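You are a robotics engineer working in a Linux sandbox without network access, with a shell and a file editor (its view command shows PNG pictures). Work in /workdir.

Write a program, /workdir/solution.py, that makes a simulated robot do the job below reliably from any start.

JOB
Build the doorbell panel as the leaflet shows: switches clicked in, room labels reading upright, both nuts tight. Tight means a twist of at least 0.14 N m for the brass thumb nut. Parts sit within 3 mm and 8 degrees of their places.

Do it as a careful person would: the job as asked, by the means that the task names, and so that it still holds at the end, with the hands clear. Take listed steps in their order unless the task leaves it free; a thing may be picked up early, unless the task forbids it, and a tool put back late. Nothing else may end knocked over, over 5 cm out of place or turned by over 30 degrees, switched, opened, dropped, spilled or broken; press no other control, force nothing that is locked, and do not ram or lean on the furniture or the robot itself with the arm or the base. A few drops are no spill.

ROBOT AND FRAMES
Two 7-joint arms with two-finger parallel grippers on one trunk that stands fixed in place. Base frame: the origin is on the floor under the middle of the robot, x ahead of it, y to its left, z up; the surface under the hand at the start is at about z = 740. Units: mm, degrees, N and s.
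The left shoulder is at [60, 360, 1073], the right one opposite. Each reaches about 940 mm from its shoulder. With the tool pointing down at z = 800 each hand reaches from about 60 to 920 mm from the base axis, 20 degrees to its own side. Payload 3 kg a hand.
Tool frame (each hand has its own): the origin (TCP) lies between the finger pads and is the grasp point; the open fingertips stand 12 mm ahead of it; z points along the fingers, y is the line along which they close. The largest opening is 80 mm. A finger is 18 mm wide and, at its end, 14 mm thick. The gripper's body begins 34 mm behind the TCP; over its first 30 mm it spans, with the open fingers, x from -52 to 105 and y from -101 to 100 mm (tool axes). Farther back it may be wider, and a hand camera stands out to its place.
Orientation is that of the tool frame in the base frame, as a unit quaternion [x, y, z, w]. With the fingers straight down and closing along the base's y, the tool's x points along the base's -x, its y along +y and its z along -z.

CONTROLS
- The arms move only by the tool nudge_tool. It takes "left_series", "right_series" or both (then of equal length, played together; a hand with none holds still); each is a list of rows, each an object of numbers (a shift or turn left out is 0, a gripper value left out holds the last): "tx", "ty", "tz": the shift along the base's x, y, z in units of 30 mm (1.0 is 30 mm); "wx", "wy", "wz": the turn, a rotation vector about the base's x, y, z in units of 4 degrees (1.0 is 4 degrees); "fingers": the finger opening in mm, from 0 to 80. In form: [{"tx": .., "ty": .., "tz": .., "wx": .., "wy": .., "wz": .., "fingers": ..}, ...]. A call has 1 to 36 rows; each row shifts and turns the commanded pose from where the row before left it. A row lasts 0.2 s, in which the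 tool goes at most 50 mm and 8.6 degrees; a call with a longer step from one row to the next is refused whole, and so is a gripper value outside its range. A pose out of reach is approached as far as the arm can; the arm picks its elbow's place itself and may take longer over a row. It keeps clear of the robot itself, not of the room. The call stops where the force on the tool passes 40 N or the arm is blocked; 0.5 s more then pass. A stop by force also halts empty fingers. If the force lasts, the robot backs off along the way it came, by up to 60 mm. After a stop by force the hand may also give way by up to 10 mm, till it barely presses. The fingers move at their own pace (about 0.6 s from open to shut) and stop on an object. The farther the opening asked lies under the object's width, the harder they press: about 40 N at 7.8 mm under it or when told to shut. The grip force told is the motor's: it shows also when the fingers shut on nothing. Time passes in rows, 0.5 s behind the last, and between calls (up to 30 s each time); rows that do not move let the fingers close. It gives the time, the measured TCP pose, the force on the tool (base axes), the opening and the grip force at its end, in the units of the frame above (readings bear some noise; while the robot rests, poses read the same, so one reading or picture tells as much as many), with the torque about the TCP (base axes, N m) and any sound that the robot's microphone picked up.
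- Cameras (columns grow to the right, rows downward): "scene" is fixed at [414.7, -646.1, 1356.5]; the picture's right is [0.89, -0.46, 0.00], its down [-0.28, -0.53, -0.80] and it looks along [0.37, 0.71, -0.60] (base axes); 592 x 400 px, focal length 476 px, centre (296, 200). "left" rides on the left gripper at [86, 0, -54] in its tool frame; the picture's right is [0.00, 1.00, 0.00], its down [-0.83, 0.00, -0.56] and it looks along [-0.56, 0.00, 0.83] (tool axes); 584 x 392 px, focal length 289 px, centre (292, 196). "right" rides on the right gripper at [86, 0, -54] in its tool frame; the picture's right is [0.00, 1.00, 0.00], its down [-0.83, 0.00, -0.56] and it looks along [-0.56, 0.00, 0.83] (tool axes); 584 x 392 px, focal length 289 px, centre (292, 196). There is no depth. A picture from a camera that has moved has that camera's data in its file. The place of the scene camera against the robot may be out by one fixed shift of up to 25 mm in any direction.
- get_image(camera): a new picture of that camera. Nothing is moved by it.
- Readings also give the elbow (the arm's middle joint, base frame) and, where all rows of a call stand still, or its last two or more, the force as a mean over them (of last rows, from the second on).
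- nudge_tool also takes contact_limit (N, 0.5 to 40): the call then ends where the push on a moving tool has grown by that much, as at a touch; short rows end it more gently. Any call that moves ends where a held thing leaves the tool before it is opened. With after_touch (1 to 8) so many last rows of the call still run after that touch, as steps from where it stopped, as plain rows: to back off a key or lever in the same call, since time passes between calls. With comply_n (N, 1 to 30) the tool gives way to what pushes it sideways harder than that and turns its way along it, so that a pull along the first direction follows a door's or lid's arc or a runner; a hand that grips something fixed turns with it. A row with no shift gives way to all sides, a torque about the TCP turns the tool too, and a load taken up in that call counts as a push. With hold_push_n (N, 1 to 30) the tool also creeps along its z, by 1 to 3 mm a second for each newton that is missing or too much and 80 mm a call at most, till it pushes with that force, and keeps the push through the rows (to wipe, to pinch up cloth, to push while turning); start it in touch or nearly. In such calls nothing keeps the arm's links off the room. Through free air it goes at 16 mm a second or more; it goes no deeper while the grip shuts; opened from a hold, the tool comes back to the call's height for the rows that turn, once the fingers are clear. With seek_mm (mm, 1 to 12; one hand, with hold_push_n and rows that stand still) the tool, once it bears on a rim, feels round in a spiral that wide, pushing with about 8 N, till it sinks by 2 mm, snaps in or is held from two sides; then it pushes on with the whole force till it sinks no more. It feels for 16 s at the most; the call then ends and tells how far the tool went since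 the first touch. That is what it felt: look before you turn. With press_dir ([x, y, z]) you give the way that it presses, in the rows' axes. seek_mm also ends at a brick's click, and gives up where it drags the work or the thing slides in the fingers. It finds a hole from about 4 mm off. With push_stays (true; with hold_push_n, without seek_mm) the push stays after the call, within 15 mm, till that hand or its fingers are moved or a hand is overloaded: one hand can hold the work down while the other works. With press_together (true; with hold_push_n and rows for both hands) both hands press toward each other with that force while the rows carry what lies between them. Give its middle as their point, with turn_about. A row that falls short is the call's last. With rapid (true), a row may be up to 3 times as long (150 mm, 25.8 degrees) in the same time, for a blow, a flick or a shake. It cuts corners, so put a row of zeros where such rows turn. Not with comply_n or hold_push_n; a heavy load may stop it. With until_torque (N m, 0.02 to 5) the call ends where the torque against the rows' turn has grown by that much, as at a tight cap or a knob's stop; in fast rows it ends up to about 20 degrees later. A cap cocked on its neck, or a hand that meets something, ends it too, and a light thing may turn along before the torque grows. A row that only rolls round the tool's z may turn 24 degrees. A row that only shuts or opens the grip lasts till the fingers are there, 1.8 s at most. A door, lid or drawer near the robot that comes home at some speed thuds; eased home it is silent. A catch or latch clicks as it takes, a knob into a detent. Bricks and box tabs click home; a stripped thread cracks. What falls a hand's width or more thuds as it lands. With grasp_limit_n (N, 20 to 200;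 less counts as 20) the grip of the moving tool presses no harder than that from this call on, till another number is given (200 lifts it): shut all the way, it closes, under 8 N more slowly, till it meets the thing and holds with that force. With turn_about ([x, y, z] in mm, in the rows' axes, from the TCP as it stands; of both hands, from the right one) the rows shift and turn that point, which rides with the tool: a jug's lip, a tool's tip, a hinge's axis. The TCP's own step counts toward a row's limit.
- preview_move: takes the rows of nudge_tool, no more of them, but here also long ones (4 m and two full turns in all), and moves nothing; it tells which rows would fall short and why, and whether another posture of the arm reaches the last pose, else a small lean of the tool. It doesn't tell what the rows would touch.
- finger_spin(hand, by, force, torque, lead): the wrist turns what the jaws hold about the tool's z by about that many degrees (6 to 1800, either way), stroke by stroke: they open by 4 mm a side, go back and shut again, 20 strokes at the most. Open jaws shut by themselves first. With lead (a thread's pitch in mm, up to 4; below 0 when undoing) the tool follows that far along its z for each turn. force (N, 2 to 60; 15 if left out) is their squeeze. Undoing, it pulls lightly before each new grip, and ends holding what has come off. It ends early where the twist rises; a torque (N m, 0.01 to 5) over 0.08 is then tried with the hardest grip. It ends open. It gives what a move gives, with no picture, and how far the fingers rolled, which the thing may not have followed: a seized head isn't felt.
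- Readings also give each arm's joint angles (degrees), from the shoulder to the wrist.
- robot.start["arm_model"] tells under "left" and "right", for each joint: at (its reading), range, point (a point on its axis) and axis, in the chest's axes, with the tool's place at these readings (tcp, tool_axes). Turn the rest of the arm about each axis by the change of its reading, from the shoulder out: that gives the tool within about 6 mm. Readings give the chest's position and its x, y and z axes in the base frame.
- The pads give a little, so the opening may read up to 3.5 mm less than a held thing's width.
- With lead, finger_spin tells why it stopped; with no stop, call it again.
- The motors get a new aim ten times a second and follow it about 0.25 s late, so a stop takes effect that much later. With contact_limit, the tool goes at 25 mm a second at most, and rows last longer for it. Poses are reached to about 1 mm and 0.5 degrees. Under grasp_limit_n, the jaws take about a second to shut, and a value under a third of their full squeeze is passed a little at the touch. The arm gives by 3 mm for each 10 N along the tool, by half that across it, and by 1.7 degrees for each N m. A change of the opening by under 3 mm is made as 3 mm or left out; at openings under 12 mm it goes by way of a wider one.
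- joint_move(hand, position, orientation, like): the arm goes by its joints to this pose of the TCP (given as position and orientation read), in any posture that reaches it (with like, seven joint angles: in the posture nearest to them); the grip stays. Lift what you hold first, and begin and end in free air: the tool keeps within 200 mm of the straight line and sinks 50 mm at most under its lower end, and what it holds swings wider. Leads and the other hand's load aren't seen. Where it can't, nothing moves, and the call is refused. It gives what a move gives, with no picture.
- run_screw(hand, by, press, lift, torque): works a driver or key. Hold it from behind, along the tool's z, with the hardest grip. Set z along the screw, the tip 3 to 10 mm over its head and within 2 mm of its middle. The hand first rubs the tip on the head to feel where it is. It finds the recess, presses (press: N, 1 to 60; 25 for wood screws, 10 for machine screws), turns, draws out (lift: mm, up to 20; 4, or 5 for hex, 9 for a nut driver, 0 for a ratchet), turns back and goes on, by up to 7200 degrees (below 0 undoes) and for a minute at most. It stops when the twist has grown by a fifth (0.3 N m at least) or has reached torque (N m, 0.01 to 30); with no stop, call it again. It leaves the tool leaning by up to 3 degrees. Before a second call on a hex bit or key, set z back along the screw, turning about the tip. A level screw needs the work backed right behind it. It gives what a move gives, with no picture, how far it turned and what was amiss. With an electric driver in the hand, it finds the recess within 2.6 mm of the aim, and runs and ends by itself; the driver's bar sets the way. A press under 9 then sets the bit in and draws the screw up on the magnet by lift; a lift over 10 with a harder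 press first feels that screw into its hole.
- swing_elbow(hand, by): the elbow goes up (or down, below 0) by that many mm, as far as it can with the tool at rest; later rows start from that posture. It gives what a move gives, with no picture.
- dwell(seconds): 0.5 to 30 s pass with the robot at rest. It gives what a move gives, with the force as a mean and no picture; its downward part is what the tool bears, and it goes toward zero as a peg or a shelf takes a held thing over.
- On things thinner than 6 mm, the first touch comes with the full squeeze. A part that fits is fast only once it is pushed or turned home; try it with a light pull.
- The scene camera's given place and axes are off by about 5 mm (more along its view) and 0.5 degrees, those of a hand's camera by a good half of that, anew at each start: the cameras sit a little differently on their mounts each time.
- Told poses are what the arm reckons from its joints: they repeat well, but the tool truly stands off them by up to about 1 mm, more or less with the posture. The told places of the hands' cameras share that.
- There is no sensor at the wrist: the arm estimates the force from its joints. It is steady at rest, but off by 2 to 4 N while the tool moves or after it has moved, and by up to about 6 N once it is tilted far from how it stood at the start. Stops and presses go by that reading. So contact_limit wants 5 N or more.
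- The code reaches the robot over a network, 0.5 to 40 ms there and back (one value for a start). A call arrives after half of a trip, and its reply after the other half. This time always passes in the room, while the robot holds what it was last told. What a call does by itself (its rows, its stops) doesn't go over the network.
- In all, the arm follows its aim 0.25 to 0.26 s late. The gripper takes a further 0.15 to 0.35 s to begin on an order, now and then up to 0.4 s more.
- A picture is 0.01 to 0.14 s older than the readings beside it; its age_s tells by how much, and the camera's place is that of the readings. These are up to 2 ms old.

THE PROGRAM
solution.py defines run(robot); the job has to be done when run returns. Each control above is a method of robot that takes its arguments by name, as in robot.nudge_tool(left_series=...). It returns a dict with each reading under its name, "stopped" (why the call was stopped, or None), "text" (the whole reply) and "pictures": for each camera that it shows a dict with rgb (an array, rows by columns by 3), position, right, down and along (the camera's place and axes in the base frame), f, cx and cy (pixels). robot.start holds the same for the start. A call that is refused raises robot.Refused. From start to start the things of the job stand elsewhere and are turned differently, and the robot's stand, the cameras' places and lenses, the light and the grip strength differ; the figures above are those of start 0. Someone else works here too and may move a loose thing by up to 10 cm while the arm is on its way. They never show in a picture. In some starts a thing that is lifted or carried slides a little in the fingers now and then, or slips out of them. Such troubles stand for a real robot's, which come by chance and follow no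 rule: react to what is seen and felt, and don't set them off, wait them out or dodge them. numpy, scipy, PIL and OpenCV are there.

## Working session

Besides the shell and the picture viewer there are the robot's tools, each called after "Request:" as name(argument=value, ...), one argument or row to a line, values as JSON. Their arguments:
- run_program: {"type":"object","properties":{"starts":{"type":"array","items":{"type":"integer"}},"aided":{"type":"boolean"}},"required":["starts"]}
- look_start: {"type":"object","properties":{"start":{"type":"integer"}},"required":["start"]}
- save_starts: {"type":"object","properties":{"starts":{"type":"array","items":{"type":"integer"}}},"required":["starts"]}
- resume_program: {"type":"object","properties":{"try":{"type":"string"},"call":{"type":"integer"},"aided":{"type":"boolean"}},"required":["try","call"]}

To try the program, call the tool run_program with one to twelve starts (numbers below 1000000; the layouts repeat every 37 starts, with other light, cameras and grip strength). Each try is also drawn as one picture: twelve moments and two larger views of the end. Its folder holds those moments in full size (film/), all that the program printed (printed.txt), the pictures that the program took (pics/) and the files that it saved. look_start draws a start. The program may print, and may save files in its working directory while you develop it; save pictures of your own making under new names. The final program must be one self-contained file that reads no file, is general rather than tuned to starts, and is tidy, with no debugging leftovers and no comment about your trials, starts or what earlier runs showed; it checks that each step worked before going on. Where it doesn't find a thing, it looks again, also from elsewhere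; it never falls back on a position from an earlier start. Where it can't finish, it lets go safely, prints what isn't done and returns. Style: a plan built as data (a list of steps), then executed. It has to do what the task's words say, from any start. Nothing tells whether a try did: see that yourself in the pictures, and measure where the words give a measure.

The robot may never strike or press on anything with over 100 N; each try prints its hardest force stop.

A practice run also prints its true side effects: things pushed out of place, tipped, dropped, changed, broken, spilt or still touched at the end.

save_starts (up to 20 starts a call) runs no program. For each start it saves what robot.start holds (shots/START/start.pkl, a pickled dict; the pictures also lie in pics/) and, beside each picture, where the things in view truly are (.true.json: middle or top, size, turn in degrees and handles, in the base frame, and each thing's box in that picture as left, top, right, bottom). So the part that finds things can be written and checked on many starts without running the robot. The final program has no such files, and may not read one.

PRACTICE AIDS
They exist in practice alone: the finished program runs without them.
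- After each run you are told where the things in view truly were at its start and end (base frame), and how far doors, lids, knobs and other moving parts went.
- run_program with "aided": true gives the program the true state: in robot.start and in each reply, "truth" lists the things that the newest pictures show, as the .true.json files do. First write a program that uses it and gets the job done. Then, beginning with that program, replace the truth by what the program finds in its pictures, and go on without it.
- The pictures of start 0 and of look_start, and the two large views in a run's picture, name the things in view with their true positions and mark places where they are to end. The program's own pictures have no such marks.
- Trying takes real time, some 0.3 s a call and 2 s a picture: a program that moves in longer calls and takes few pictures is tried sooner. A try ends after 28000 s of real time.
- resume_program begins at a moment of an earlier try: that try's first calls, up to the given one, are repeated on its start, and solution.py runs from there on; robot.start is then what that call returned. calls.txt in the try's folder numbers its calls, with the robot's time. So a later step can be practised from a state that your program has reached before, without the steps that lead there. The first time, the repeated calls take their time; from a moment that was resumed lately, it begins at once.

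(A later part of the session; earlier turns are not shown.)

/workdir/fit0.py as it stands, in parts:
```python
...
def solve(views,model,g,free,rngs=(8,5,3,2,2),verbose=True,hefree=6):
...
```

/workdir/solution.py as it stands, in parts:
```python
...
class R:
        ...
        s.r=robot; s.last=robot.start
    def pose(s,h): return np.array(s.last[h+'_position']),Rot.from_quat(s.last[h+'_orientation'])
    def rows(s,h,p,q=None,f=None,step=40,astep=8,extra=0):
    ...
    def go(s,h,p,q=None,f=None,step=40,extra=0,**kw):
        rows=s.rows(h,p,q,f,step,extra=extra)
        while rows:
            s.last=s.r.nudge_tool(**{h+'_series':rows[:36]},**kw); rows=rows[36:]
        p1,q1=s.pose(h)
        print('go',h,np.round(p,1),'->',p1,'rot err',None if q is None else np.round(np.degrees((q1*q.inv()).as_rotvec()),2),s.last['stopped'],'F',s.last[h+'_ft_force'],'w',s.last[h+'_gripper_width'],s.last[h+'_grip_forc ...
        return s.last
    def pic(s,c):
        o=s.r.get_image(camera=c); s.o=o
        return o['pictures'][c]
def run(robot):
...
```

```bash
cd /workdir; head -18 runs/007_start0/printed.txt | cut -c1-330
```

```text
go right [ 640 -480  770] -> [ 639.6 -480.2  769.9] rot err [-0.11  0.23  0.11] None F [-0.7, 0.6, 0.2] w 0.0 29.0 j [-9.8, 36.3, -1.8, 116.1, 2.0, 27.8, -13.2] t 3.3
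go right [ 640 -480  745] -> [ 639.5 -480.2  752.5] rot err [-0.11  0.23  0.11] stopped in row 20 (right hand): the force on the tool changed by as much as was asked; the commanded pose now lies on the row's line, as far along as the tool got F [0.3, 0.7, 1.8] w 0.0 29.3 j [-9.9, 38.6, -1.7, 115.3, 2.1, 26.2, -13.2] t 8.0
['clock: 8.0', 'left_position: [571.1, 226.5, 1081.6]']
[639.5, -480.2, 752.5] [0.5, 0.6, 1.6]
go right [ 640 -480  800] -> [ 639.6 -480.8  799.6] rot err [ 0.23 -0.46  0.11] None F [0.4, -0.2, -0.9] w 30.0 0.1 j [-10.2, 32.3, -1.5, 117.5, 2.2, 29.9, -13.5] t 11.2
go right [ 640 -480  765] -> [ 640.7 -480.1  765.8] rot err [-0.23 -0.23 -0.46] None F [-0.5, -0.5, 0.5] w 30.0 0.0 j [-9.7, 36.9, -1.8, 115.9, 2.0, 27.0, -12.5] t 11.9
go right [ 640 -480  745] -> [ 640.5 -479.9  752.5] rot err [0.   0.23 0.  ] stopped in row 22 (right hand): the force on the tool changed by as much as was asked; the commanded pose now lies on the row's line, as far along as the tool got F [0.2, -0.2, 2.2] w 30.0 0.1 j [-9.9, 38.7, -1.6, 115.2, 2.1, 26.3, -13.0] t 16.9
[640.7, -479.9, 752.5] [0.0, -0.3, 2.3]
go right [ 640 -480  850] -> [ 639.7 -479.3  850. ] rot err [-0.11  0.11 -0.11] None F [-0.9, 0.3, -0.2] w 80.0 0.1 j [-9.5, 26.0, -2.1, 118.2, 1.5, 35.8, -12.5] t 20.0
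go left [640 420 770] -> [639.9 420.2 769.3] rot err [-0.23 -0.11 -0.23] None F [-0.2, 1.1, 0.0] w 0.0 30.7 j [-5.8, 35.3, -0.1, 118.3, 0.5, 26.4, -6.6] t 23.3
go left [640 420 745] -> [640.1 420.4 751.8] rot err [ 0.11 -0.11  0.23] stopped in row 22 (left hand): the force on the tool changed by as much as was asked; the commanded pose now lies on the row's line, as far along as the tool got F [0.3, 0.7, 0.1] w 0.0 31.1 j [-5.4, 37.7, -0.4, 117.4, 0.4, 24.7, -6.0] t 28.3
['clock: 28.3', 'left_position: [640.1, 420.4, 751.8]']
[640.2, 420.4, 751.8] [0.1, 0.6, 0.2]
go left [640 420 800] -> [639.2 420.  800.4] rot err [0.   0.23 0.23] None F [-0.7, 1.1, -0.1] w 30.0 0.1 j [-5.5, 31.1, -0.4, 119.3, 0.5, 29.8, -6.1] t 31.5
go left [640 420 765] -> [640.9 419.4 765.3] rot err [ 0.11  0.   -0.34] None F [0.4, -0.4, 0.0] w 30.0 0.1 j [-5.4, 36.0, -0.4, 117.8, 0.3, 26.2, -6.4] t 32.2
go left [640 420 745] -> [640.7 420.  752. ] rot err [ 0.11 -0.11 -0.34] stopped in row 23 (left hand): the force on the tool changed by as much as was asked; the commanded pose now lies on the row's line, as far along as the tool got F [0.0, 1.1, -1.7] w 30.0 0.1 j [-5.5, 37.8, -0.3, 117.3, 0.4, 24.9, -6.4] t 37.4
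[640.7, 420.0, 752.0] [-0.3, 1.1, -1.5]
go left [640 420 850] -> [640.  419.9 849.9] rot err [-0.11  0.23  0.11] None F [0.7, -0.1, -0.5] w 79.6 0.0 j [-5.4, 25.0, -0.5, 120.0, 0.5, 35.2, -6.1] t 40.6
```

```bash
mkdir -p /workdir/src; cd /workdir; cat > src/a_geometry.py <<'E'
import cv2
import numpy as np
from scipy.spatial.transform import Rotation

TABLE = 740.0       # height of the table top
TRAY_FLOOR = 4.0    # a tray's floor above the table


# ---------------------------------------------------------------- poses

def frame(x=0.0, y=0.0, z=0.0, yaw=0.0):
    """Upright pose as a 4 x 4 matrix."""
    c, s = np.cos(np.radians(yaw)), np.sin(np.radians(yaw))
    return np.array([[c, -s, 0, x], [s, c, 0, y], [0, 0, 1, z], [0, 0, 0, 1.0]])


def turned(degrees):
    """Pure rotation by a rotation vector."""
    pose = np.eye(4)
    pose[:3, :3] = Rotation.from_rotvec(degrees, degrees=True).as_matrix()
    return pose


def turn_of(matrix):
    return Rotation.from_matrix(matrix[:3, :3]).as_rotvec(degrees=True)


def shifted(pose, x=0.0, y=0.0, z=0.0):
    return frame(x, y, z) @ pose


def stepped(pose, step):
    """The pose shifted by step[:3] and turned about its own origin by step[3:], in base axes."""
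    new = turned(step[3:]) @ pose
    new[:3, 3] = pose[:3, 3] + step[:3]
    return new


def step_between(start, end):
    return np.r_[end[:3, 3] - start[:3, 3], turn_of(end[:3, :3] @ start[:3, :3].T)]


def apply(pose, points):
    return np.asarray(points, float) @ pose[:3, :3].T + pose[:3, 3]


def inverse(pose):
    return np.linalg.inv(pose)


def heading(pose):
    """Turn about the vertical, of a thing or of the tool, taken from its y axis."""
    return np.degrees(np.arctan2(-pose[0, 1], pose[1, 1]))


def lean(pose):
    return np.degrees(np.arccos(min(1.0, abs(pose[2, 2]))))


def levelled(pose):
    return frame(*pose[:3, 3], heading(pose))


def wrap(angle, period=360.0):
    return (angle + period / 2) % period - period / 2


def apart(a, b):
    """Level distance between two poses."""
    return float(np.hypot(*(a[:2, 3] - b[:2, 3])))


# ---------------------------------------------------------------- shapes
# An edge sample is a point, its tangent and a sign: +1 where the inside of an
# outline is brighter, -1 where it is darker, 0 where either may be so.

def line(a, b, count, sign=0):
    a, b = np.array(a, float), np.array(b, float)
    points = a + (b - a) * np.linspace(0.12, 0.88, count)[:, None]
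    return np.c_[points, np.tile((b - a) / np.linalg.norm(b - a), (count, 1)), np.full(count, sign)]


def rectangle(x, length, width, z, spacing, sign=0):
    corners = [(x + i * length / 2, j * width / 2, z) for i, j in ((-1, -1), (1, -1), (1, 1), (-1, 1))]
    return np.vstack([line(corners[k], corners[(k + 1) % 4],
                           max(3, int((width if k % 2 else length) / spacing)), sign) for k in range(4)])


def circle(x, y, radius, z, count, sign=0):
    a = np.arange(count) * 2 * np.pi / count
    return np.c_[x + radius * np.cos(a), y + radius * np.sin(a), np.full(count, z),
                 -np.sin(a), np.cos(a), np.zeros(count), np.full(count, sign)]


def uprights(length, width, low, high, count):
    return np.vstack([line((i * length / 2, j * width / 2, low), (i * length / 2, j * width / 2, high), count)
                      for i in (-1, 1) for j in (-1, 1)])


class Shape:
    """Edges to look for, and the solids that hide edges.

    A box is (x, y, length, width, low, high), a round (x, radius, low, high)."""

    def __init__(self, edges, boxes=(), rounds=()):
        self.edges, self.boxes, self.rounds = np.vstack(edges), boxes, rounds

    def outline(self, eye):
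        """All edge samples for an eye, the sides of the rounds included."""
        edges = [self.edges]
        for x, radius, low, high in self.rounds:
            toward = np.arctan2(eye[1], eye[0] - x)
            spread = np.arccos(min(1.0, radius / (np.hypot(eye[0] - x, eye[1]) + 1e-6)))
            for a in (toward - spread, toward + spread):
                u, v = x + radius * np.cos(a), radius * np.sin(a)
                edges.append(line((u, v, low), (u, v, high), max(2, int((high - low) / 2))))
        return np.vstack(edges)

    def hides(self, points, eye, margin=-0.08):
        """Which points have one of the solids, grown by the margin, between them and the eye."""
        ray = eye - points
        ray[np.abs(ray) < 1e-6] = 1e-6
        hidden = np.zeros(len(points), bool)
        for x, y, length, width, low, high in self.boxes:
            a = (np.array([x - length / 2, y - width / 2, low]) - margin - points) / ray
            b = (np.array([x + length / 2, y + width / 2, high]) + margin - points) / ray
            hidden |= np.maximum(a, b).min(1) > np.maximum(np.minimum(a, b).max(1), 0)
        for x, radius, low, high in self.rounds:
            q = points[:, :2] - [x, 0]
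            aa, bb = (ray[:, :2] ** 2).sum(1), (q * ray[:, :2]).sum(1)
            root = np.sqrt(np.maximum(bb ** 2 - aa * ((q ** 2).sum(1) - (radius + margin) ** 2), 0))
            a, b = (low - margin - points[:, 2]) / ray[:, 2], (high + margin - points[:, 2]) / ray[:, 2]
            enter = np.maximum((-bb - root) / aa, np.minimum(a, b))
            hidden |= np.minimum((root - bb) / aa, np.maximum(a, b)) > np.maximum(enter, 0)
        return hidden


# Each thing has its origin in the middle of its foot; x points to the panel's top.
SWITCH_X = (45.4, -12.7, -70.8)     # sockets along the back plate, from its top end
LABEL_X = (72.5, 14.4, -43.7)
STUD_X = (100.2, -100.2)
DECK = 20.5                         # the grey face of the back plate
SWITCH_RIM, LABEL_RIM, POST_TOP, STUD_TOP = 24.6, 26.6, 41.5, 55.0


def plate_shape():
    edges, boxes, rounds = [rectangle(0, 237.0, 62.4, DECK, 6)], [], []
    sockets = [(x, 22.4, 22.4, SWITCH_RIM) for x in SWITCH_X] + [(x, 16.3, 40.2, LABEL_RIM) for x in LABEL_X]
    for x, length, width, rim in sockets:
        wall = 3.35
        edges += [rectangle(x, length, width, rim, 3.5, -1),
                  rectangle(x, length + 2 * wall, width + 2 * wall, rim, 4, 1)]
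        for s in (-1, 1):
            boxes += [(x + s * (length + wall) / 2, 0, wall, width + 2 * wall, DECK, rim),
                      (x, s * (width + wall) / 2, length + 2 * wall, wall, DECK, rim)]
    for x in STUD_X:
        edges.append(circle(x, 0, 5.7, POST_TOP, 12))
        rounds += [(x, 5.7, DECK, POST_TOP), (x, 2.7, POST_TOP, STUD_TOP)]
    return Shape(edges, boxes, rounds)


def finger_shape(opening):
    """Both fingers in the tool frame, with the edges of their black pads."""
    edges, boxes = [], []
    for s in (-1, 1):
        y = s * opening / 2
        edges += [line((x, y + s * 2.5, z), (x, y + s * 6.5, z), 6) for x, z in ((9.2, 7.2), (-7.45, -7.85))]
        edges.append(line((9.2, y + s * 9.07, 7.2), (9.2, y + s * 9.23, -7.55), 12))
        boxes += [(0, y + s * 7.2, 18.4, 14.4, -7.8, 7.4), (0, y + s * 19, 21, 22, -40, -7.5)]
    return Shape(edges, boxes)


PLATE = plate_shape()
SWITCH = Shape([rectangle(0, 22, 22, 13, 3), rectangle(0, 22, 22, 1.0, 4), uprights(22, 22, 1, 13, 4),
                circle(0, 0, 3.7, 19.5, 16), circle(0, 0, 3.7, 13, 12)]
               + [circle(i * 7.55, j * 7.55, 2.2, 13.8, 8, 1) for i in (-1, 1) for j in (-1, 1)],
               [(0, 0, 22, 22, 0, 13)], [(0, 3.7, 13, 19.5)])
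BUTTON = Shape([circle(0, 0, 9.15, 17.2, 32), circle(0, 0, 11.7, 3.2, 32), circle(0, 0, 11.7, 1.0, 24)],
               rounds=[(0, 9.15, 3.2, 17.2), (0, 11.7, 1.0, 3.2)])
NUT = Shape([circle(0, 0, 10.95, 14.1, 36), circle(0, 0, 10.95, 4.5, 36)], rounds=[(0, 10.95, 4.5, 14.1)])
LABEL = Shape([rectangle(0, 15.8, 39.9, 16.9, 3), rectangle(0, 15.8, 39.9, 1.0, 3), uprights(15.8, 39.9, 1, 16.9, 6),
               rectangle(0, 12.3, 34.8, 23.9, 2.5), uprights(12.3, 34.8, 16.9, 23.9, 3)],
              [(0, 0, 15.8, 39.9, 0, 16.9), (0, 0, 12.3, 34.8, 0, 23.9)])
COVER = Shape([rectangle(0, 230.4, 56.6, 24, 5)]
              + [circle(x, 0, 9.2, 24, 20, -1) for x in SWITCH_X]
              + [rectangle(x, 12.7, 35.5, 24, 3.5, -1) for x in LABEL_X]
              + [circle(x, 0, 3.0, 24, 10, -1) for x in STUD_X],
              [(0, 0, 230, 56, 0, 24)])
E
cat > src/b_fitting.py <<'E'


# ---------------------------------------------------------------- pictures and model fitting

class View:
    """A hand camera's picture, with the camera's and the tool's pose."""

    def __init__(self, picture, tool, mount, opening):
        self.rgb = picture["rgb"]
        self.focal = picture["f"]
        self.centre = np.array([picture["cx"], picture["cy"]]) - 0.5
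        self.tool, self.opening = tool, opening
        self.camera = tool @ mount
        self.eye = self.camera[:3, 3]
        self.fingers = (finger_shape(opening), tool)
        self.tone = cv2.GaussianBlur(np.sqrt(self.rgb.astype(np.float32) + 4), (0, 0), 0.6)

    def project(self, points):
        local = (np.asarray(points, float) - self.eye) @ self.camera[:3, :3]
        return local[..., :2] / np.maximum(local[..., 2:], 1.0) * self.focal + self.centre

    def on_level(self, pixels, z):
        """Where the rays through these pixels meet the height z."""
        flat = (np.asarray(pixels, float) - self.centre) / self.focal
        rays = np.concatenate([flat, np.ones_like(flat[..., :1])], -1) @ self.camera[:3, :3].T
        return self.eye + rays * ((z - self.eye[2]) / np.minimum(rays[..., 2:], -1e-3))

    def contains(self, pixels, border=4):
        size = np.array(self.rgb.shape[1::-1])
        return ((pixels > border) & (pixels < size - 1 - border)).all(-1)

    def sees(self, points, others=(), margin=1.0):
        """Which points are in the picture and hidden neither by the fingers nor by the others."""
        seen = self.contains(self.project(points))
        for shape, pose in (self.fingers, *others):
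            back = inverse(pose)
            seen &= ~shape.hides(apply(back, points), apply(back, self.eye), margin)
        return seen

    def edges(self, shape, pose, others=()):
        """The shape's visible edge samples: points, pixels, pixel normals and signs."""
        eye = apply(inverse(pose), self.eye)
        samples = shape.outline(eye)
        samples = samples[~shape.hides(samples[:, :3], eye)]
        points = apply(pose, samples[:, :3])
        if pose is not self.tool and others is not None:
            seen = self.sees(points, others)
            samples, points = samples[seen], points[seen]
        pixels = self.project(points)
        along = self.project(points + 0.1 * samples[:, 3:6] @ pose[:3, :3].T) - pixels
        along /= np.linalg.norm(along, axis=1, keepdims=True) + 1e-9
        return points, pixels, np.c_[along[:, 1], -along[:, 0]], samples[:, 6]


def sample(image, pixels):
    """The image's values at an array of pixels (rows by columns by 2)."""
    pixels = np.clip(pixels, -1e4, 1e4).astype(np.float32)
    return cv2.remap(image, pixels[..., 0], pixels[..., 1], cv2.INTER_LINEAR, borderMode=cv2.BORDER_REPLICATE)


def contrast(step, signs):
    """Strength of an edge from the change of colour across it."""
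    return np.where(signs == 0, np.linalg.norm(step, axis=-1) / 1.7, step.mean(-1) * signs)


def nearest_edges(view, pixels, normals, signs, reach):
    """How far along its normal each sample finds an edge in the picture, and how strong that is."""
    offsets = np.arange(-reach - 1, reach + 1.1, 0.25)
    across = pixels[:, None] + offsets[:, None] * normals[:, None]
    along = np.c_[-normals[:, 1], normals[:, 0]][:, None]
    profile = sum(sample(view.tone, across + k * along) for k in (-1, 0, 1)) / 3
    strength = contrast(profile[:, 6:] - profile[:, :-6], signs[:, None])
    left, middle, right = strength[:, :-2], strength[:, 1:-1], strength[:, 2:]
    offsets = offsets[4:-4]
    peaks = np.sqrt(np.maximum(middle, 0)) * (middle >= left) * (middle > right)
    best = (peaks * np.exp(-(offsets / reach) ** 2)).argmax(1)
    rows = np.arange(len(best))
    a, b, c = left[rows, best], middle[rows, best], right[rows, best]
    finer = np.clip(0.125 * (a - c) / np.minimum(a - 2 * b + c, -1e-6), -0.25, 0.25)
    return offsets[best] + finer, peaks[rows, best] ** 2


def fit(views, shape, pose, spread, others=(), reaches=(4, 3, 2, 1.5, 1.5), prior=None):
    """Draws the shape's pose onto the edges in the pictures.

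    spread is how far the pose may be off the prior: mm along and degrees about the base axes.
    Gives the pose and the share of the visible samples that lie on an edge."""
    prior = pose if prior is None else prior
    stiffness = np.diag(1.0 / np.square(spread))
    share = 0.0
    for reach in reaches:
        slopes, gaps, weights = [], [], []
        for view in views:
            points, pixels, normals, signs = view.edges(shape, pose, others)
            if len(points) < 8:
                continue
            gap, strength = nearest_edges(view, pixels, normals, signs, reach)
            pull = np.stack([((view.project(points + 0.01 * axis) - pixels) * normals).sum(1) / 0.01
                             for axis in np.eye(3)], 1)
            slopes.append(np.c_[pull, np.radians(np.cross(points - pose[:3, 3], pull))])
            gaps.append(gap)
            weights.append(np.clip((strength - 0.12) / 0.5, 0, 1))
        if not slopes:
            return pose, 0.0
        slope, gap, weight = np.vstack(slopes), np.concatenate(gaps), np.concatenate(weights)
        off, step, scale = step_between(prior, pose), np.zeros(6), max(0.5, reach / 3)
        for _ in range(8):
            w = weight / (1 + ((gap - slope @ step) / scale) ** 2)
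            step = np.linalg.solve((slope.T * w) @ slope + stiffness, (slope.T * w) @ gap - stiffness @ off)
        pose = stepped(pose, step)
        share = float(np.mean((np.abs(gap - slope @ step) < 1.0) & (weight > 0.1)))
    return pose, share


def search(view, shape, pose, radius, spacing, turns=(0,), others=()):
    """The best of a grid of level shifts and turns of the pose, and its mean edge strength."""
    blur = max(0.5, 0.4 * spacing * view.focal / np.linalg.norm(pose[:3, 3] - view.eye))
    tone = cv2.GaussianBlur(view.tone, (0, 0), blur)
    ticks = np.arange(-radius, radius + 1e-6, spacing)
    shifts = np.array([(x, y, 0) for x in ticks for y in ticks])
    best = (pose, 0.0)
    for turn in turns:
        trial = stepped(pose, [0, 0, 0, 0, 0, turn])
        points, _, normals, signs = view.edges(shape, trial, others)
        if len(points) < 8:
            continue
        pixels, across = view.project(points + shifts[:, None]), normals * (0.5 + blur)
        strength = contrast(sample(tone, pixels + across) - sample(tone, pixels - across), signs)
        scores = np.tanh(strength / 1.5).mean(1)
        if scores.max() > best[1]:
            best = (shifted(trial, *shifts[scores.argmax()]), float(scores.max()))
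    return best
E
cat > src/d_arm.py <<'E'


# ---------------------------------------------------------------- arms

DOWN = np.diag([-1.0, 1.0, -1.0, 1.0])      # the tool pointing down, its camera toward the robot
MOUNT = np.array([[0, -0.8263, -0.5632, 86.0], [1, 0, 0, 0], [0, -0.5632, 0.8263, -54.4], [0, 0, 0, 1]])
TIP = 12.0                                  # fingertips ahead of the TCP


def tool_pose(x, y, z, yaw=0.0, tilt=0.0):
    """The tool pointing down; a positive tilt swings the fingers away from the camera's side."""
    return frame(x, y, z, yaw) @ turned([0, -tilt, 0]) @ DOWN


class Hand:
    """One arm with its gripper and camera. It keeps track of the pose that the arm is aiming at."""

    def __init__(self, robot, side):
        self.robot, self.side = robot, side
        self.outward = 1 if side == "left" else -1
        self.shoulder = np.array([60.0, 360.0 * self.outward, 1073.0])
        self.mount = MOUNT.copy()
        self.reply, self.aim, self.samples = robot.start, None, 0
        self.take(robot.start, None)

    def reading(self, name):
        return self.reply[f"{self.side}_{name}"]

    @property
    def opening(self):
        return self.reading("gripper_width")

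    def take(self, reply, aim):
        """Notes a reply; the aim is drawn toward the readings, which scatter around it."""
        self.reply = reply
        self.pose = np.eye(4)
        self.pose[:3, :3] = Rotation.from_quat(self.reading("orientation")).as_matrix()
        self.pose[:3, 3] = self.reading("position")
        miss = None if aim is None else step_between(aim, self.pose)
        if miss is None or np.abs(miss).max() > 2.5:
            self.aim, self.samples = self.pose.copy(), 1
        else:
            self.samples = min(self.samples + 1, 8)
            self.aim = stepped(aim, miss / self.samples)
        return reply

    def yaw_of(self, pose):
        """The pose's heading, counted within the range of the wrist."""
        middle = -70.0 * self.outward
        return middle + wrap(heading(pose) - middle)

    def margin(self, pose):
        """How many mm the arm has to spare at this pose; below 0 it is out of reach."""
        if abs(self.yaw_of(pose) + 70.0 * self.outward) > 145:
            return -1000.0
        axis = pose[:3, 2]
        reach = pose[:3, 3] - 207.0 * axis - self.shoulder
        along = reach @ axis
        return 716.0 - np.hypot(along, np.linalg.norm(reach - along * axis) - 88.0)

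    def rows(self, start, end, pace):
        """Rows from one pose to another, at most pace mm long."""
        yaws = self.yaw_of(start), self.yaw_of(end)
        leans = [turn_of(frame(yaw=-yaw) @ pose @ DOWN) for yaw, pose in zip(yaws, (start, end))]
        turn = np.hypot(yaws[1] - yaws[0], np.linalg.norm(leans[1] - leans[0]))
        count = int(np.ceil(max(np.linalg.norm(end[:3, 3] - start[:3, 3]) / pace, turn / 7.5, 1)))
        poses = [frame(*(start[:3, 3] * (1 - t) + end[:3, 3] * t), yaws[0] * (1 - t) + yaws[1] * t)
                 @ turned(leans[0] * (1 - t) + leans[1] * t) @ DOWN for t in np.linspace(0, 1, count + 1)]
        steps = [step_between(a, b) / [30, 30, 30, 4, 4, 4] for a, b in zip(poses, poses[1:])]
        return [dict(zip(("tx", "ty", "tz", "wx", "wy", "wz"), map(float, step))) for step in steps]

    def nudge(self, rows, **options):
        return self.robot.nudge_tool(**{f"{self.side}_series": rows}, **options)

    def move(self, *poses, pace=35.0, opening=None, **options):
        """Goes through the poses. Gives whether nothing stopped it."""
        rows = [row for a, b in zip((self.aim, *poses), poses) for row in self.rows(a, b, pace)]
        if opening is not None:
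            rows[0]["fingers"] = float(opening)
        for first in range(0, len(rows), 36):
            reply = self.nudge(rows[first:first + 36], **options)
            if reply["stopped"]:
                self.take(reply, None)
                return False
        self.take(reply, poses[-1])
        return True

    def jaws(self, opening, **options):
        self.take(self.nudge([{"fingers": float(opening)}, {}], **options), self.aim)

    def look(self):
        picture = self.robot.get_image(camera=self.side)["pictures"][self.side]
        axes = np.column_stack([picture["right"], picture["down"], picture["along"]])
        tool = self.pose.copy()
        tool[:3, :3] = Rotation.from_matrix(axes @ MOUNT[:3, :3].T).as_matrix()
        return View(picture, tool, self.mount, self.opening)

    def calibrate(self, view):
        """Corrects the camera's place on the hand by where it sees the finger pads."""
        pads, tries = view.fingers[0], []
        for depth in range(-12, 13, 3):
            start = shifted(view.tool, *(view.camera[:3, 2] * depth))
            points, pixels, normals, signs = view.edges(pads, start, None)
            for du in np.arange(-20, 21, 1.5):
                moved = pixels + np.c_[np.full(27, du), np.linspace(-19.5, 19.5, 27)][:, None]
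                step = sample(view.tone, moved + 1.5 * normals) - sample(view.tone, moved - 1.5 * normals)
                scores = np.tanh(np.abs(step.mean(-1)) / 3).mean(1)
                slide = (moved - pixels)[scores.argmax(), 0] * (85.0 + depth) / view.focal
                tries.append((scores.max(), shifted(start, *(view.camera[:3, :2] @ slide))))
        start = max(tries, key=lambda entry: entry[0])[1]
        found, share = fit([view], pads, start, (10, 10, 10, 1e-3, 1e-3, 1e-3), None, (5, 4, 3, 2, 2))
        if share > 0.7:
            self.mount = inverse(found) @ view.camera
        return share > 0.7
E
cat > build.py <<'E'
import sys,glob
parts=sorted(glob.glob('/workdir/src/*.py'))
txt=''.join(open(p).read() for p in parts)
open('/workdir/core.py','w').write(txt)
for extra in sys.argv[1:]: txt+='\n\n'+open(extra).read()
open('/workdir/solution.py','w').write(txt)
E
python3 build.py; cat > t1.py <<'E'
from core import *
import pickle,time
class Fake:
    def __init__(s,d): s.start=d
    def get_image(s,camera): return s.start
for s in range(40):
    r=Fake(pickle.load(open(f'shots/{s}/start.pkl','rb')));o=''
    for side in('left','right'):
        h=Hand(r,side);t=time.time();ok=h.calibrate(h.look())
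        o+=f' {ok} {np.round((inverse(MOUNT)@h.mount)[:3,3],1)}'
    print(s,o,round(time.time()-t,2))
E
python3 t1.py
```

```text
0  True [ 1.9 -0.1 -5.4] True [ 2.7 -0.8  6.8] 0.04
1  True [-1.2  1.6  1.2] True [ 1.9 -2.9 -6.5] 0.04
2  True [-0.6  2.1  3.9] True [-0.6  1.2  0.1] 0.04
3  True [-0.8 -2.2  1.7] True [-0.7  0.1 -0.3] 0.04
4  True [-1.3  0.5  0.9] True [-1.8  0.3 -7.1] 0.05
5  True [ 0.6 -0.5 -1.6] True [-1.   3.4 -0.9] 0.04
6  True [0.8 0.8 1.4] True [ 2.1  0.3 -3.1] 0.04
7  True [ 2.3  0.1 -3.8] True [-2.7 -1.7 -3.7] 0.04
8  True [-0.3 -1.6 -0.4] True [ 2.   1.5 -0.4] 0.04
9  True [ 0.2 -0.3  2.4] True [-0.  -2.3 -4.8] 0.04
10  True [ 0.9  0.2 -0.7] True [ 0.4 -0.7 -7. ] 0.04
11  True [-1.4  2.  -4.5] True [-3.2 -1.4  3.9] 0.05
12  True [ 0.9 -2.7 -8.7] True [-2.4 -2.4  1.7] 0.06
13  True [-2.2 -0.1 -1.4] True [-1.2 -0.4 -4.3] 0.05
14  True [ 2.8 -0.6 -2.2] True [ 2.   2.8 -3.8] 0.04
15  True [ 3.9  0.2 -0.7] True [ 0.3  2.4 -9.6] 0.04
16  True [-0.8 -5.5 -4. ] True [-1.7  3.9 -5.3] 0.04
17  True [-1.1  1.1 -0.2] True [-1.1  2.3 -1.4] 0.04
18  True [0.8 4.4 0.3] True [-3.3  1.6 -2.5] 0.04
19  True [-2.3  3.9  5.1] True [-3.5  0.4 -2.6] 0.04
20  True [-1.3  1.3 -5.2] True [1.1 3.9 1.4] 0.04
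21  True [-0.2  1.  -4.1] True [-0.3 -0.3  1.9] 0.04
22  True [ 0.3  2.8 -1.9] True [-0.6  1.3 -6.4] 0.04
23  True [ 1.2 -2.6 -3.5] True [-0.9 -1.2 -0.2] 0.04
24  True [ 1.1 -0.4  0.8] True [-1.   1.   0.4] 0.04
25  True [ 1.1 -1.5 -3.7] True [-0.6  0.2 -7.2] 0.04
26  True [-0.1 -0.1 -1.1] True [2.7 2.  5.4] 0.04
27  True [-0.8  0.6 -8.4] True [1.3 1.  2.2] 0.04
28  True [-2.3  0.2  0.4] True [ 1.2  2.3 -7.9] 0.04
29  True [-0.6  0.4 -3.8] True [-4.2  0.2  2.5] 0.04
30  True [ 1.1 -0.1  0. ] True [-2.4 -0.8 -9.8] 0.04
31  True [ 2.   2.  -4.2] True [-0.2 -0.7  0.4] 0.04
32  True [-1.  -1.2 -8.8] True [-1.  -1.   1.3] 0.04
33  True [-1.6  2.   1.6] True [-0.4  0.5 -9.4] 0.04
34  True [ 2.1  0.2 -3.7] True [-0.1  1.5 -4.5] 0.04
35  True [-1.4  2.1 -2.3] True [3.  3.2 6.6] 0.04
36  True [ 1.1  0.1 -6.3] True [ 0.6 -2.3 -9.5] 0.04
37  True [-1.2  2.8  1.5] True [-1.3  0.4 -1. ] 0.06
38  True [-2.3  1.3 -4.2] True [-1.4  0.1 -0.4] 0.04
39  True [ 3.2 -2.2 -0.6] True [-0.4  0.4 -2.1] 0.04
```

```bash
cd /workdir; sed -i 's/range(-12, 13, 3)/range(-15, 16, 3)/' src/d_arm.py; cat > devwrap.py <<'E'
import pickle as _pk, time as _tm
class _Rec:
    def __init__(s,robot):
        s.r=robot; s.start=robot.start; s.Refused=robot.Refused; s.log=[('start',{},s.strip(robot.start))]; s.n=0
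    def strip(s,o):
        o=dict(o); o['pictures']={k:{a:(cv2.imencode('.png',b,[16,1])[1].tobytes() if a=='rgb' else b) for a,b in v.items()} for k,v in o.get('pictures',{}).items()}; return o
    def __getattr__(s,name):
        def call(**kw):
            s.n+=1
            try: o=getattr(s.r,name)(**kw)
            except s.r.Refused as e:
                print(f'   #{s.n} {name} REFUSED {e}'); s.log.append((name,kw,str(e))); raise
            s.log.append((name,kw,s.strip(o)))
            if name=='preview_move': print(f'   #{s.n} preview',o['text'][:300])
            elif name!='get_image':
                h=kw.get('hand') or ('left' if 'left_series' in kw else 'right' if 'right_series' in kw else getattr(s,'h','left')); s.h=h
                opt={k:v for k,v in kw.items() if 'series' not in k}
                std=('left_','right_','chest','clock','left joints','right joints')
                extra=[l for l in o['text'].split('\n') if not l.startswith(std)]
                print(f"   #{s.n} t{o['clock']} {name[:5]} {h[0]} {o[h+'_position']} F{o[h+'_ft_force']} w{o[h+'_gripper_width']} g{o[h+'_grip_force']} j4 {o[h+'_joint angles'][3]:.0f}",opt or '',' | '.join(extra)[:420])
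            return o
        return call
    def save(s): _pk.dump(s.log,open('log.pkl','wb'))
_run=run
def run(robot):
    r=_Rec(robot)
    try: _run(r)
    finally: r.save()
E
cat > exp1.py <<'E'
def show(T): return np.round(np.r_[T[:3,3],heading(T),lean(T)],2)
FLAT=(5,5,2,.05,.05,5)
def locate(h,shape,guess,others=(),r=3,turns=(0,),spread=FLAT):
    v=h.look(); p,sc=search(v,shape,guess,r,1,turns,others); p,sh=fit([v],shape,p,spread,others)
    print('fit',show(p),round(sc,2),round(sh,2)); return p,v
def pick(h,shape,guess,tipz,yaw,op,force=200,spread=FLAT):
    x,y,z=guess[:3,3]
    h.move(tool_pose(x,y,830,yaw),opening=op+10)
    h.move(tool_pose(x,y,z+tipz+TIP+25,yaw))
    p,v=locate(h,shape,guess,spread=spread)
    yaw=yaw+wrap(heading(p)-yaw,90) if shape not in(NUT,BUTTON) else yaw
    x,y=p[:2,3]
    h.move(tool_pose(x,y,z+tipz+TIP+20,yaw),tool_pose(x,y,z+tipz+TIP,yaw),pace=10,opening=op)
    p,v=locate(h,shape,p,r=0,spread=spread)
    h.jaws(0,grasp_limit_n=force)
    p,v=locate(h,shape,p,r=1,spread=spread)
    inh=inverse(v.tool)@p; print('inhand',np.round(inh[:3,3],2))
    h.move(shifted(h.aim,z=825-h.aim[2,3]))
    p,v=locate(h,shape,h.pose@inh,r=0,spread=spread); inh2=inverse(v.tool)@p; print('inhand',np.round(inh2[:3,3],2))
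    return inh
def align(h,shape,inh,plate,seat,above,others=(),spread=(.5,.5,.5,.05,.05,1),off=(0,0)):
    for k in range(2):
        goal=plate@seat
        if shape in(NUT,BUTTON): goal=frame(*goal[:3,3],heading(plate))
        t=shifted(goal@inverse(inh),off[0],off[1],above)
        h.move(*([shifted(t,z=h.aim[2,3]-t[2,3])] if k==0 else []),t)
        v=h.look()
        p,sh=fit([v],shape,v.tool@inh,spread); inh2=inverse(v.tool)@p
        oth=[(shape,p)]+[(s,plate@q) for s,q in others]
        plate,sc=search(v,PLATE,plate,2,1,(0,),oth)
        plate,sh2=fit([v],PLATE,plate,FLAT,oth)
        print('held',np.round(inh2[:3,3],2),round(sh,2),'plate',show(plate),round(sh2,2),'rel',show(inverse(plate@seat)@p))
    return plate
def run(robot):
    L,R=Hand(robot,'left'),Hand(robot,'right')
    for h in(L,R): h.calibrate(h.look())
    plate=frame(721,-75,740,-2)
    R.move(tool_pose(677,-73,830,-2),opening=66)
    plate,v=locate(R,PLATE,plate)
    g=plate@tool_pose(LABEL_X[2],0,DECK+1+TIP)
    R.move(g,pace=10); R.jaws(0,grasp_limit_n=30)
    R.move(shifted(g,-75),pace=10); R.jaws(66); R.move(shifted(g,-75,0,60))
    plate,v=locate(R,PLATE,shifted(plate,-75),r=6)
    R.move(tool_pose(560,-350,950))
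    inh=pick(L,SWITCH,frame(689,122,744,2),5.5,0,40)
    seat=frame(SWITCH_X[1],0,DECK)
    plate=align(L,SWITCH,inh,plate,seat,7)
    z0=(plate@seat@inverse(inh))[2,3];print('seated z',z0)
    L.move(shifted(L.aim,z=-10),pace=1,contact_limit=6); L.look()
    L.take(L.nudge([{}]*5,hold_push_n=10),None); L.look()
    L.take(L.nudge([{}]*10,hold_push_n=20),None)
    L.take(L.nudge([{}]*10,hold_push_n=30),None); L.look()
    L.jaws(34); L.move(shifted(L.aim,z=25))
    p,v=locate(L,SWITCH,plate@seat,r=1); plate,sh=fit([v],PLATE,plate,FLAT,[(SWITCH,p)]); print('rel',show(inverse(plate)@p))
    inh=pick(L,SWITCH,frame(691,64,744,2),5.5,0,40)
    seat=frame(SWITCH_X[2],0,DECK)
    plate=align(L,SWITCH,inh,plate,seat,7,off=(1.2,1.0))
    z0=(plate@seat@inverse(inh))[2,3];print('seated z',z0)
    L.move(shifted(L.aim,z=-10),pace=1,contact_limit=6); L.look()
    L.take(L.nudge([{}]*5,hold_push_n=25,seek_mm=3),None); L.look()
    L.jaws(34); L.move(shifted(L.aim,z=25))
    p,v=locate(L,SWITCH,plate@seat,r=1); plate,sh=fit([v],PLATE,plate,FLAT,[(SWITCH,p)]); print('rel',show(inverse(plate)@p))
    L.move(shifted(L.aim,z=50),tool_pose(560,350,950))
    inh=pick(R,LABEL,frame(661,-224,744,7),8,7,60)
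    seat=frame(LABEL_X[1],0,DECK)
    plate=align(R,LABEL,inh,plate,seat,9)
    z0=(plate@seat@inverse(inh))[2,3];print('seated z',z0)
    R.move(shifted(R.aim,z=-12),pace=1,contact_limit=6); R.look()
    R.take(R.nudge([{}]*5,hold_push_n=12,seek_mm=3),None); R.look()
    R.jaws(52); R.move(shifted(R.aim,z=25))
    p,v=locate(R,LABEL,plate@seat,r=1); plate,sh=fit([v],PLATE,plate,FLAT,[(LABEL,p)]); print('rel',show(inverse(plate)@p))
    R.move(shifted(R.aim,z=50),tool_pose(560,-350,950))
    RS=(5,5,2,.05,.05,.05)
    inh=pick(L,BUTTON,frame(764,124,744,0),6,0,40,25,RS)
    seat=frame(SWITCH_X[1],0,DECK+13)
    plate=align(L,BUTTON,inh,plate,seat,10,spread=(.5,.5,.5,.05,.05,.05))
    z0=(plate@seat@inverse(inh))[2,3];print('seated z',z0)
    L.move(shifted(L.aim,z=-12),pace=1,contact_limit=6); L.look()
    L.take(L.nudge([{}]*5,hold_push_n=12,seek_mm=3),None); L.look()
    L.jaws(34); L.move(shifted(L.aim,z=25))
    p,v=locate(L,BUTTON,plate@seat,r=2,spread=(5,5,5,.05,.05,.05)); print('rel',show(inverse(plate)@p))
    L.move(tool_pose(650,-70,810,-70));L.look()
E
python3 build.py exp1.py devwrap.py
```

```text
(no output)
```

Request:
run_program(
  starts=[0],
  aided=true,
)

```text
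start 0: the program ran to its end; ended at 131 s after 98 calls; force stops 0; side effects: none; picture: runs/008_start0/film.png
truly, at the start (base frame, mm): bell back plate middle [721.0, -75.0, 768.0], turned -92.0 degrees; bell button middle [649.0, 283.0, 749.0], turned -17.0 degrees; red room label middle [731.0, -215.0, 756.0], turned -83.0 degrees; bell button middle [764.0, 124.0, 753.0], turned 92.0 degrees; yellow room label middle [661.0, -224.0, 756.0], turned -83.0 degrees; bell button middle [766.0, 66.0, 753.0], turned 92.0 degrees; blue room label middle [800.0, -207.0, 756.0], turned -83.0 degrees; bell cover middle [741.0, -301.0, 756.0], turned -83.0 degrees; bell switch middle [805.0, 300.0, 750.0], turned 94.0 degrees; bell switch middle [689.0, 122.0, 754.0], turned -88.0 degrees; bell switch middle [691.0, 64.0, 754.0], turned -88.0 degrees; brass thumb nut middle [838.0, 167.0, 752.0], turned 92.0 degrees; brass thumb nut middle [841.0, 87.0, 752.0], turned 92.0 degrees; teal cover tray middle [737.0, -265.0, 746.0], turned -83.0 degrees; teal switch tray middle [764.0, 124.0, 746.0], turned -88.0 degrees
truly, at the end (base frame, mm): bell back plate middle [646.0, -73.0, 767.0], turned -93.0 degrees; red room label middle [731.0, -215.0, 756.0], turned -83.0 degrees; bell button middle [634.0, -72.0, 784.0], turned 91.0 degrees; yellow room label middle [658.0, -75.0, 778.0], turned -94.0 degrees; blue room label middle [800.0, -207.0, 756.0], turned -83.0 degrees; bell cover middle [741.0, -301.0, 756.0], turned -83.0 degrees; bell switch middle [634.0, -72.0, 771.0], turned -93.0 degrees; bell switch middle [591.0, -117.0, 767.0], turned 8.0 degrees; teal cover tray middle [737.0, -265.0, 746.0], turned -83.0 degrees; teal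 switch tray middle [764.0, 124.0, 746.0], turned -88.0 degrees; doorbell leaflet middle [1065.0, -115.0, 873.0], turned -89.0 degrees
, -3.3, -0.1]
   #73 t104.3 nudge r [661.4, -79.2, 786.5] F[0.3, 0.5, -0.3] w52.1 g0.1 j4 100  
   #74 t105.0 nudge r [660.3, -80.9, 806.9] F[0.1, -1.3, -0.8] w52.1 g0.0 j4 101  
fit [ 6.5952e+02 -7.7240e+01  7.6285e+02  3.7200e+00  1.4000e-01] 0.6 0.64
rel [ 1.334e+01 -8.000e-01  2.067e+01  5.690e+00  1.000e-02]
   #76 t107.8 nudge r [558.9, -349.8, 949.5] F[0.6, 0.3, -1.2] w52.1 g0.0 j4 136  
   #77 t110.4 nudge l [764.2, 124.1, 830.1] F[-0.4, -0.2, -0.5] w50.0 g0.0 j4 76  
   #78 t111.3 nudge l [764.6, 124.0, 787.5] F[-1.9, 0.7, -1.0] w50.0 g0.0 j4 74  
fit [762.91 124.58 745.78   0.     0.  ] 0.85 0.93
   #80 t112.5 nudge l [763.2, 124.6, 762.1] F[-0.5, 0.3, 0.4] w40.1 g0.0 j4 73  
fit [762.97 124.47 745.28   0.     0.  ] 0.82 0.81
   #82 t114.4 nudge l [763.2, 124.6, 762.2] F[-0.6, 0.4, 0.4] w16.7 g23.3 j4 73 {'grasp_limit_n': 25} 
fit [763.2  124.6  745.21   0.     0.  ] 0.7 0.77
inhand [ 0.04  0.05 16.99]
   #84 t115.6 nudge l [763.4, 124.5, 825.5] F[0.3, 1.7, 1.0] w16.7 g23.0 j4 76  
fit [7.6218e+02 1.2471e+02 8.0943e+02 1.0000e-02 4.0000e-02] 0.72 0.74
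inhand [ 1.26  0.25 16.07]
   #86 t117.7 nudge l [633.8, -75.9, 803.2] F[-0.2, 0.2, 1.8] w16.7 g22.8 j4 83  
held [ 0.04 -0.17 17.07] 0.65 plate [ 6.4544e+02 -7.5790e+01  7.4175e+02 -1.5200e+00  1.5000e-01] 0.44 rel [ 1.16 -0.59 10.91 -0.55  0.23]
   #88 t118.5 nudge l [632.9, -75.8, 802.8] F[-0.9, -0.3, 0.6] w16.7 g23.1 j4 83  
held [ 0.02 -0.17 17.04] 0.67 plate [ 6.4543e+02 -7.6440e+01  7.4154e+02 -1.3100e+00  1.5000e-01] 0.46 rel [ 0.27  0.18 10.74 -0.24  0.2 ]
seated z 792.0017427630021
   #90 t120.7 nudge l [633.2, -76.3, 798.8] F[-1.0, -0.5, 1.9] w16.7 g23.6 j4 83 {'contact_limit': 6} stopped in row 8 (left hand): the force on the tool changed by as much as was asked; the commanded pose now lies on the row's line, as far along as the tool got
   #92 t126.0 nudge l [633.1, -72.0, 792.6] F[-1.9, 0.1, 0.0] w16.7 g22.7 j4 84 {'hold_push_n': 12, 'seek_mm': 3} the left tool went since the first touch: [-0.4, 4.5, -6.1] | stopped in row 5 (left hand): it sank and bears again, or is held from two sides; the commanded pose is now the measured one
   #94 t127.4 nudge l [633.1, -72.0, 792.5] F[-1.5, 0.3, -0.9] w33.8 g0.1 j4 84  
   #95 t128.1 nudge l [633.5, -72.0, 816.8] F[-1.9, 0.2, -0.8] w33.8 g0.1 j4 84  
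fit [ 6.3180e+02 -7.2050e+01  7.7689e+02 -1.3100e+00  1.5000e-01] 0.5 0.93
rel [-13.64   4.09  35.38   0.     0.  ]
   #97 t130.7 nudge l [650.0, -70.1, 810.2] F[0.4, 0.4, -0.8] w33.8 g0.1 j4 79
```

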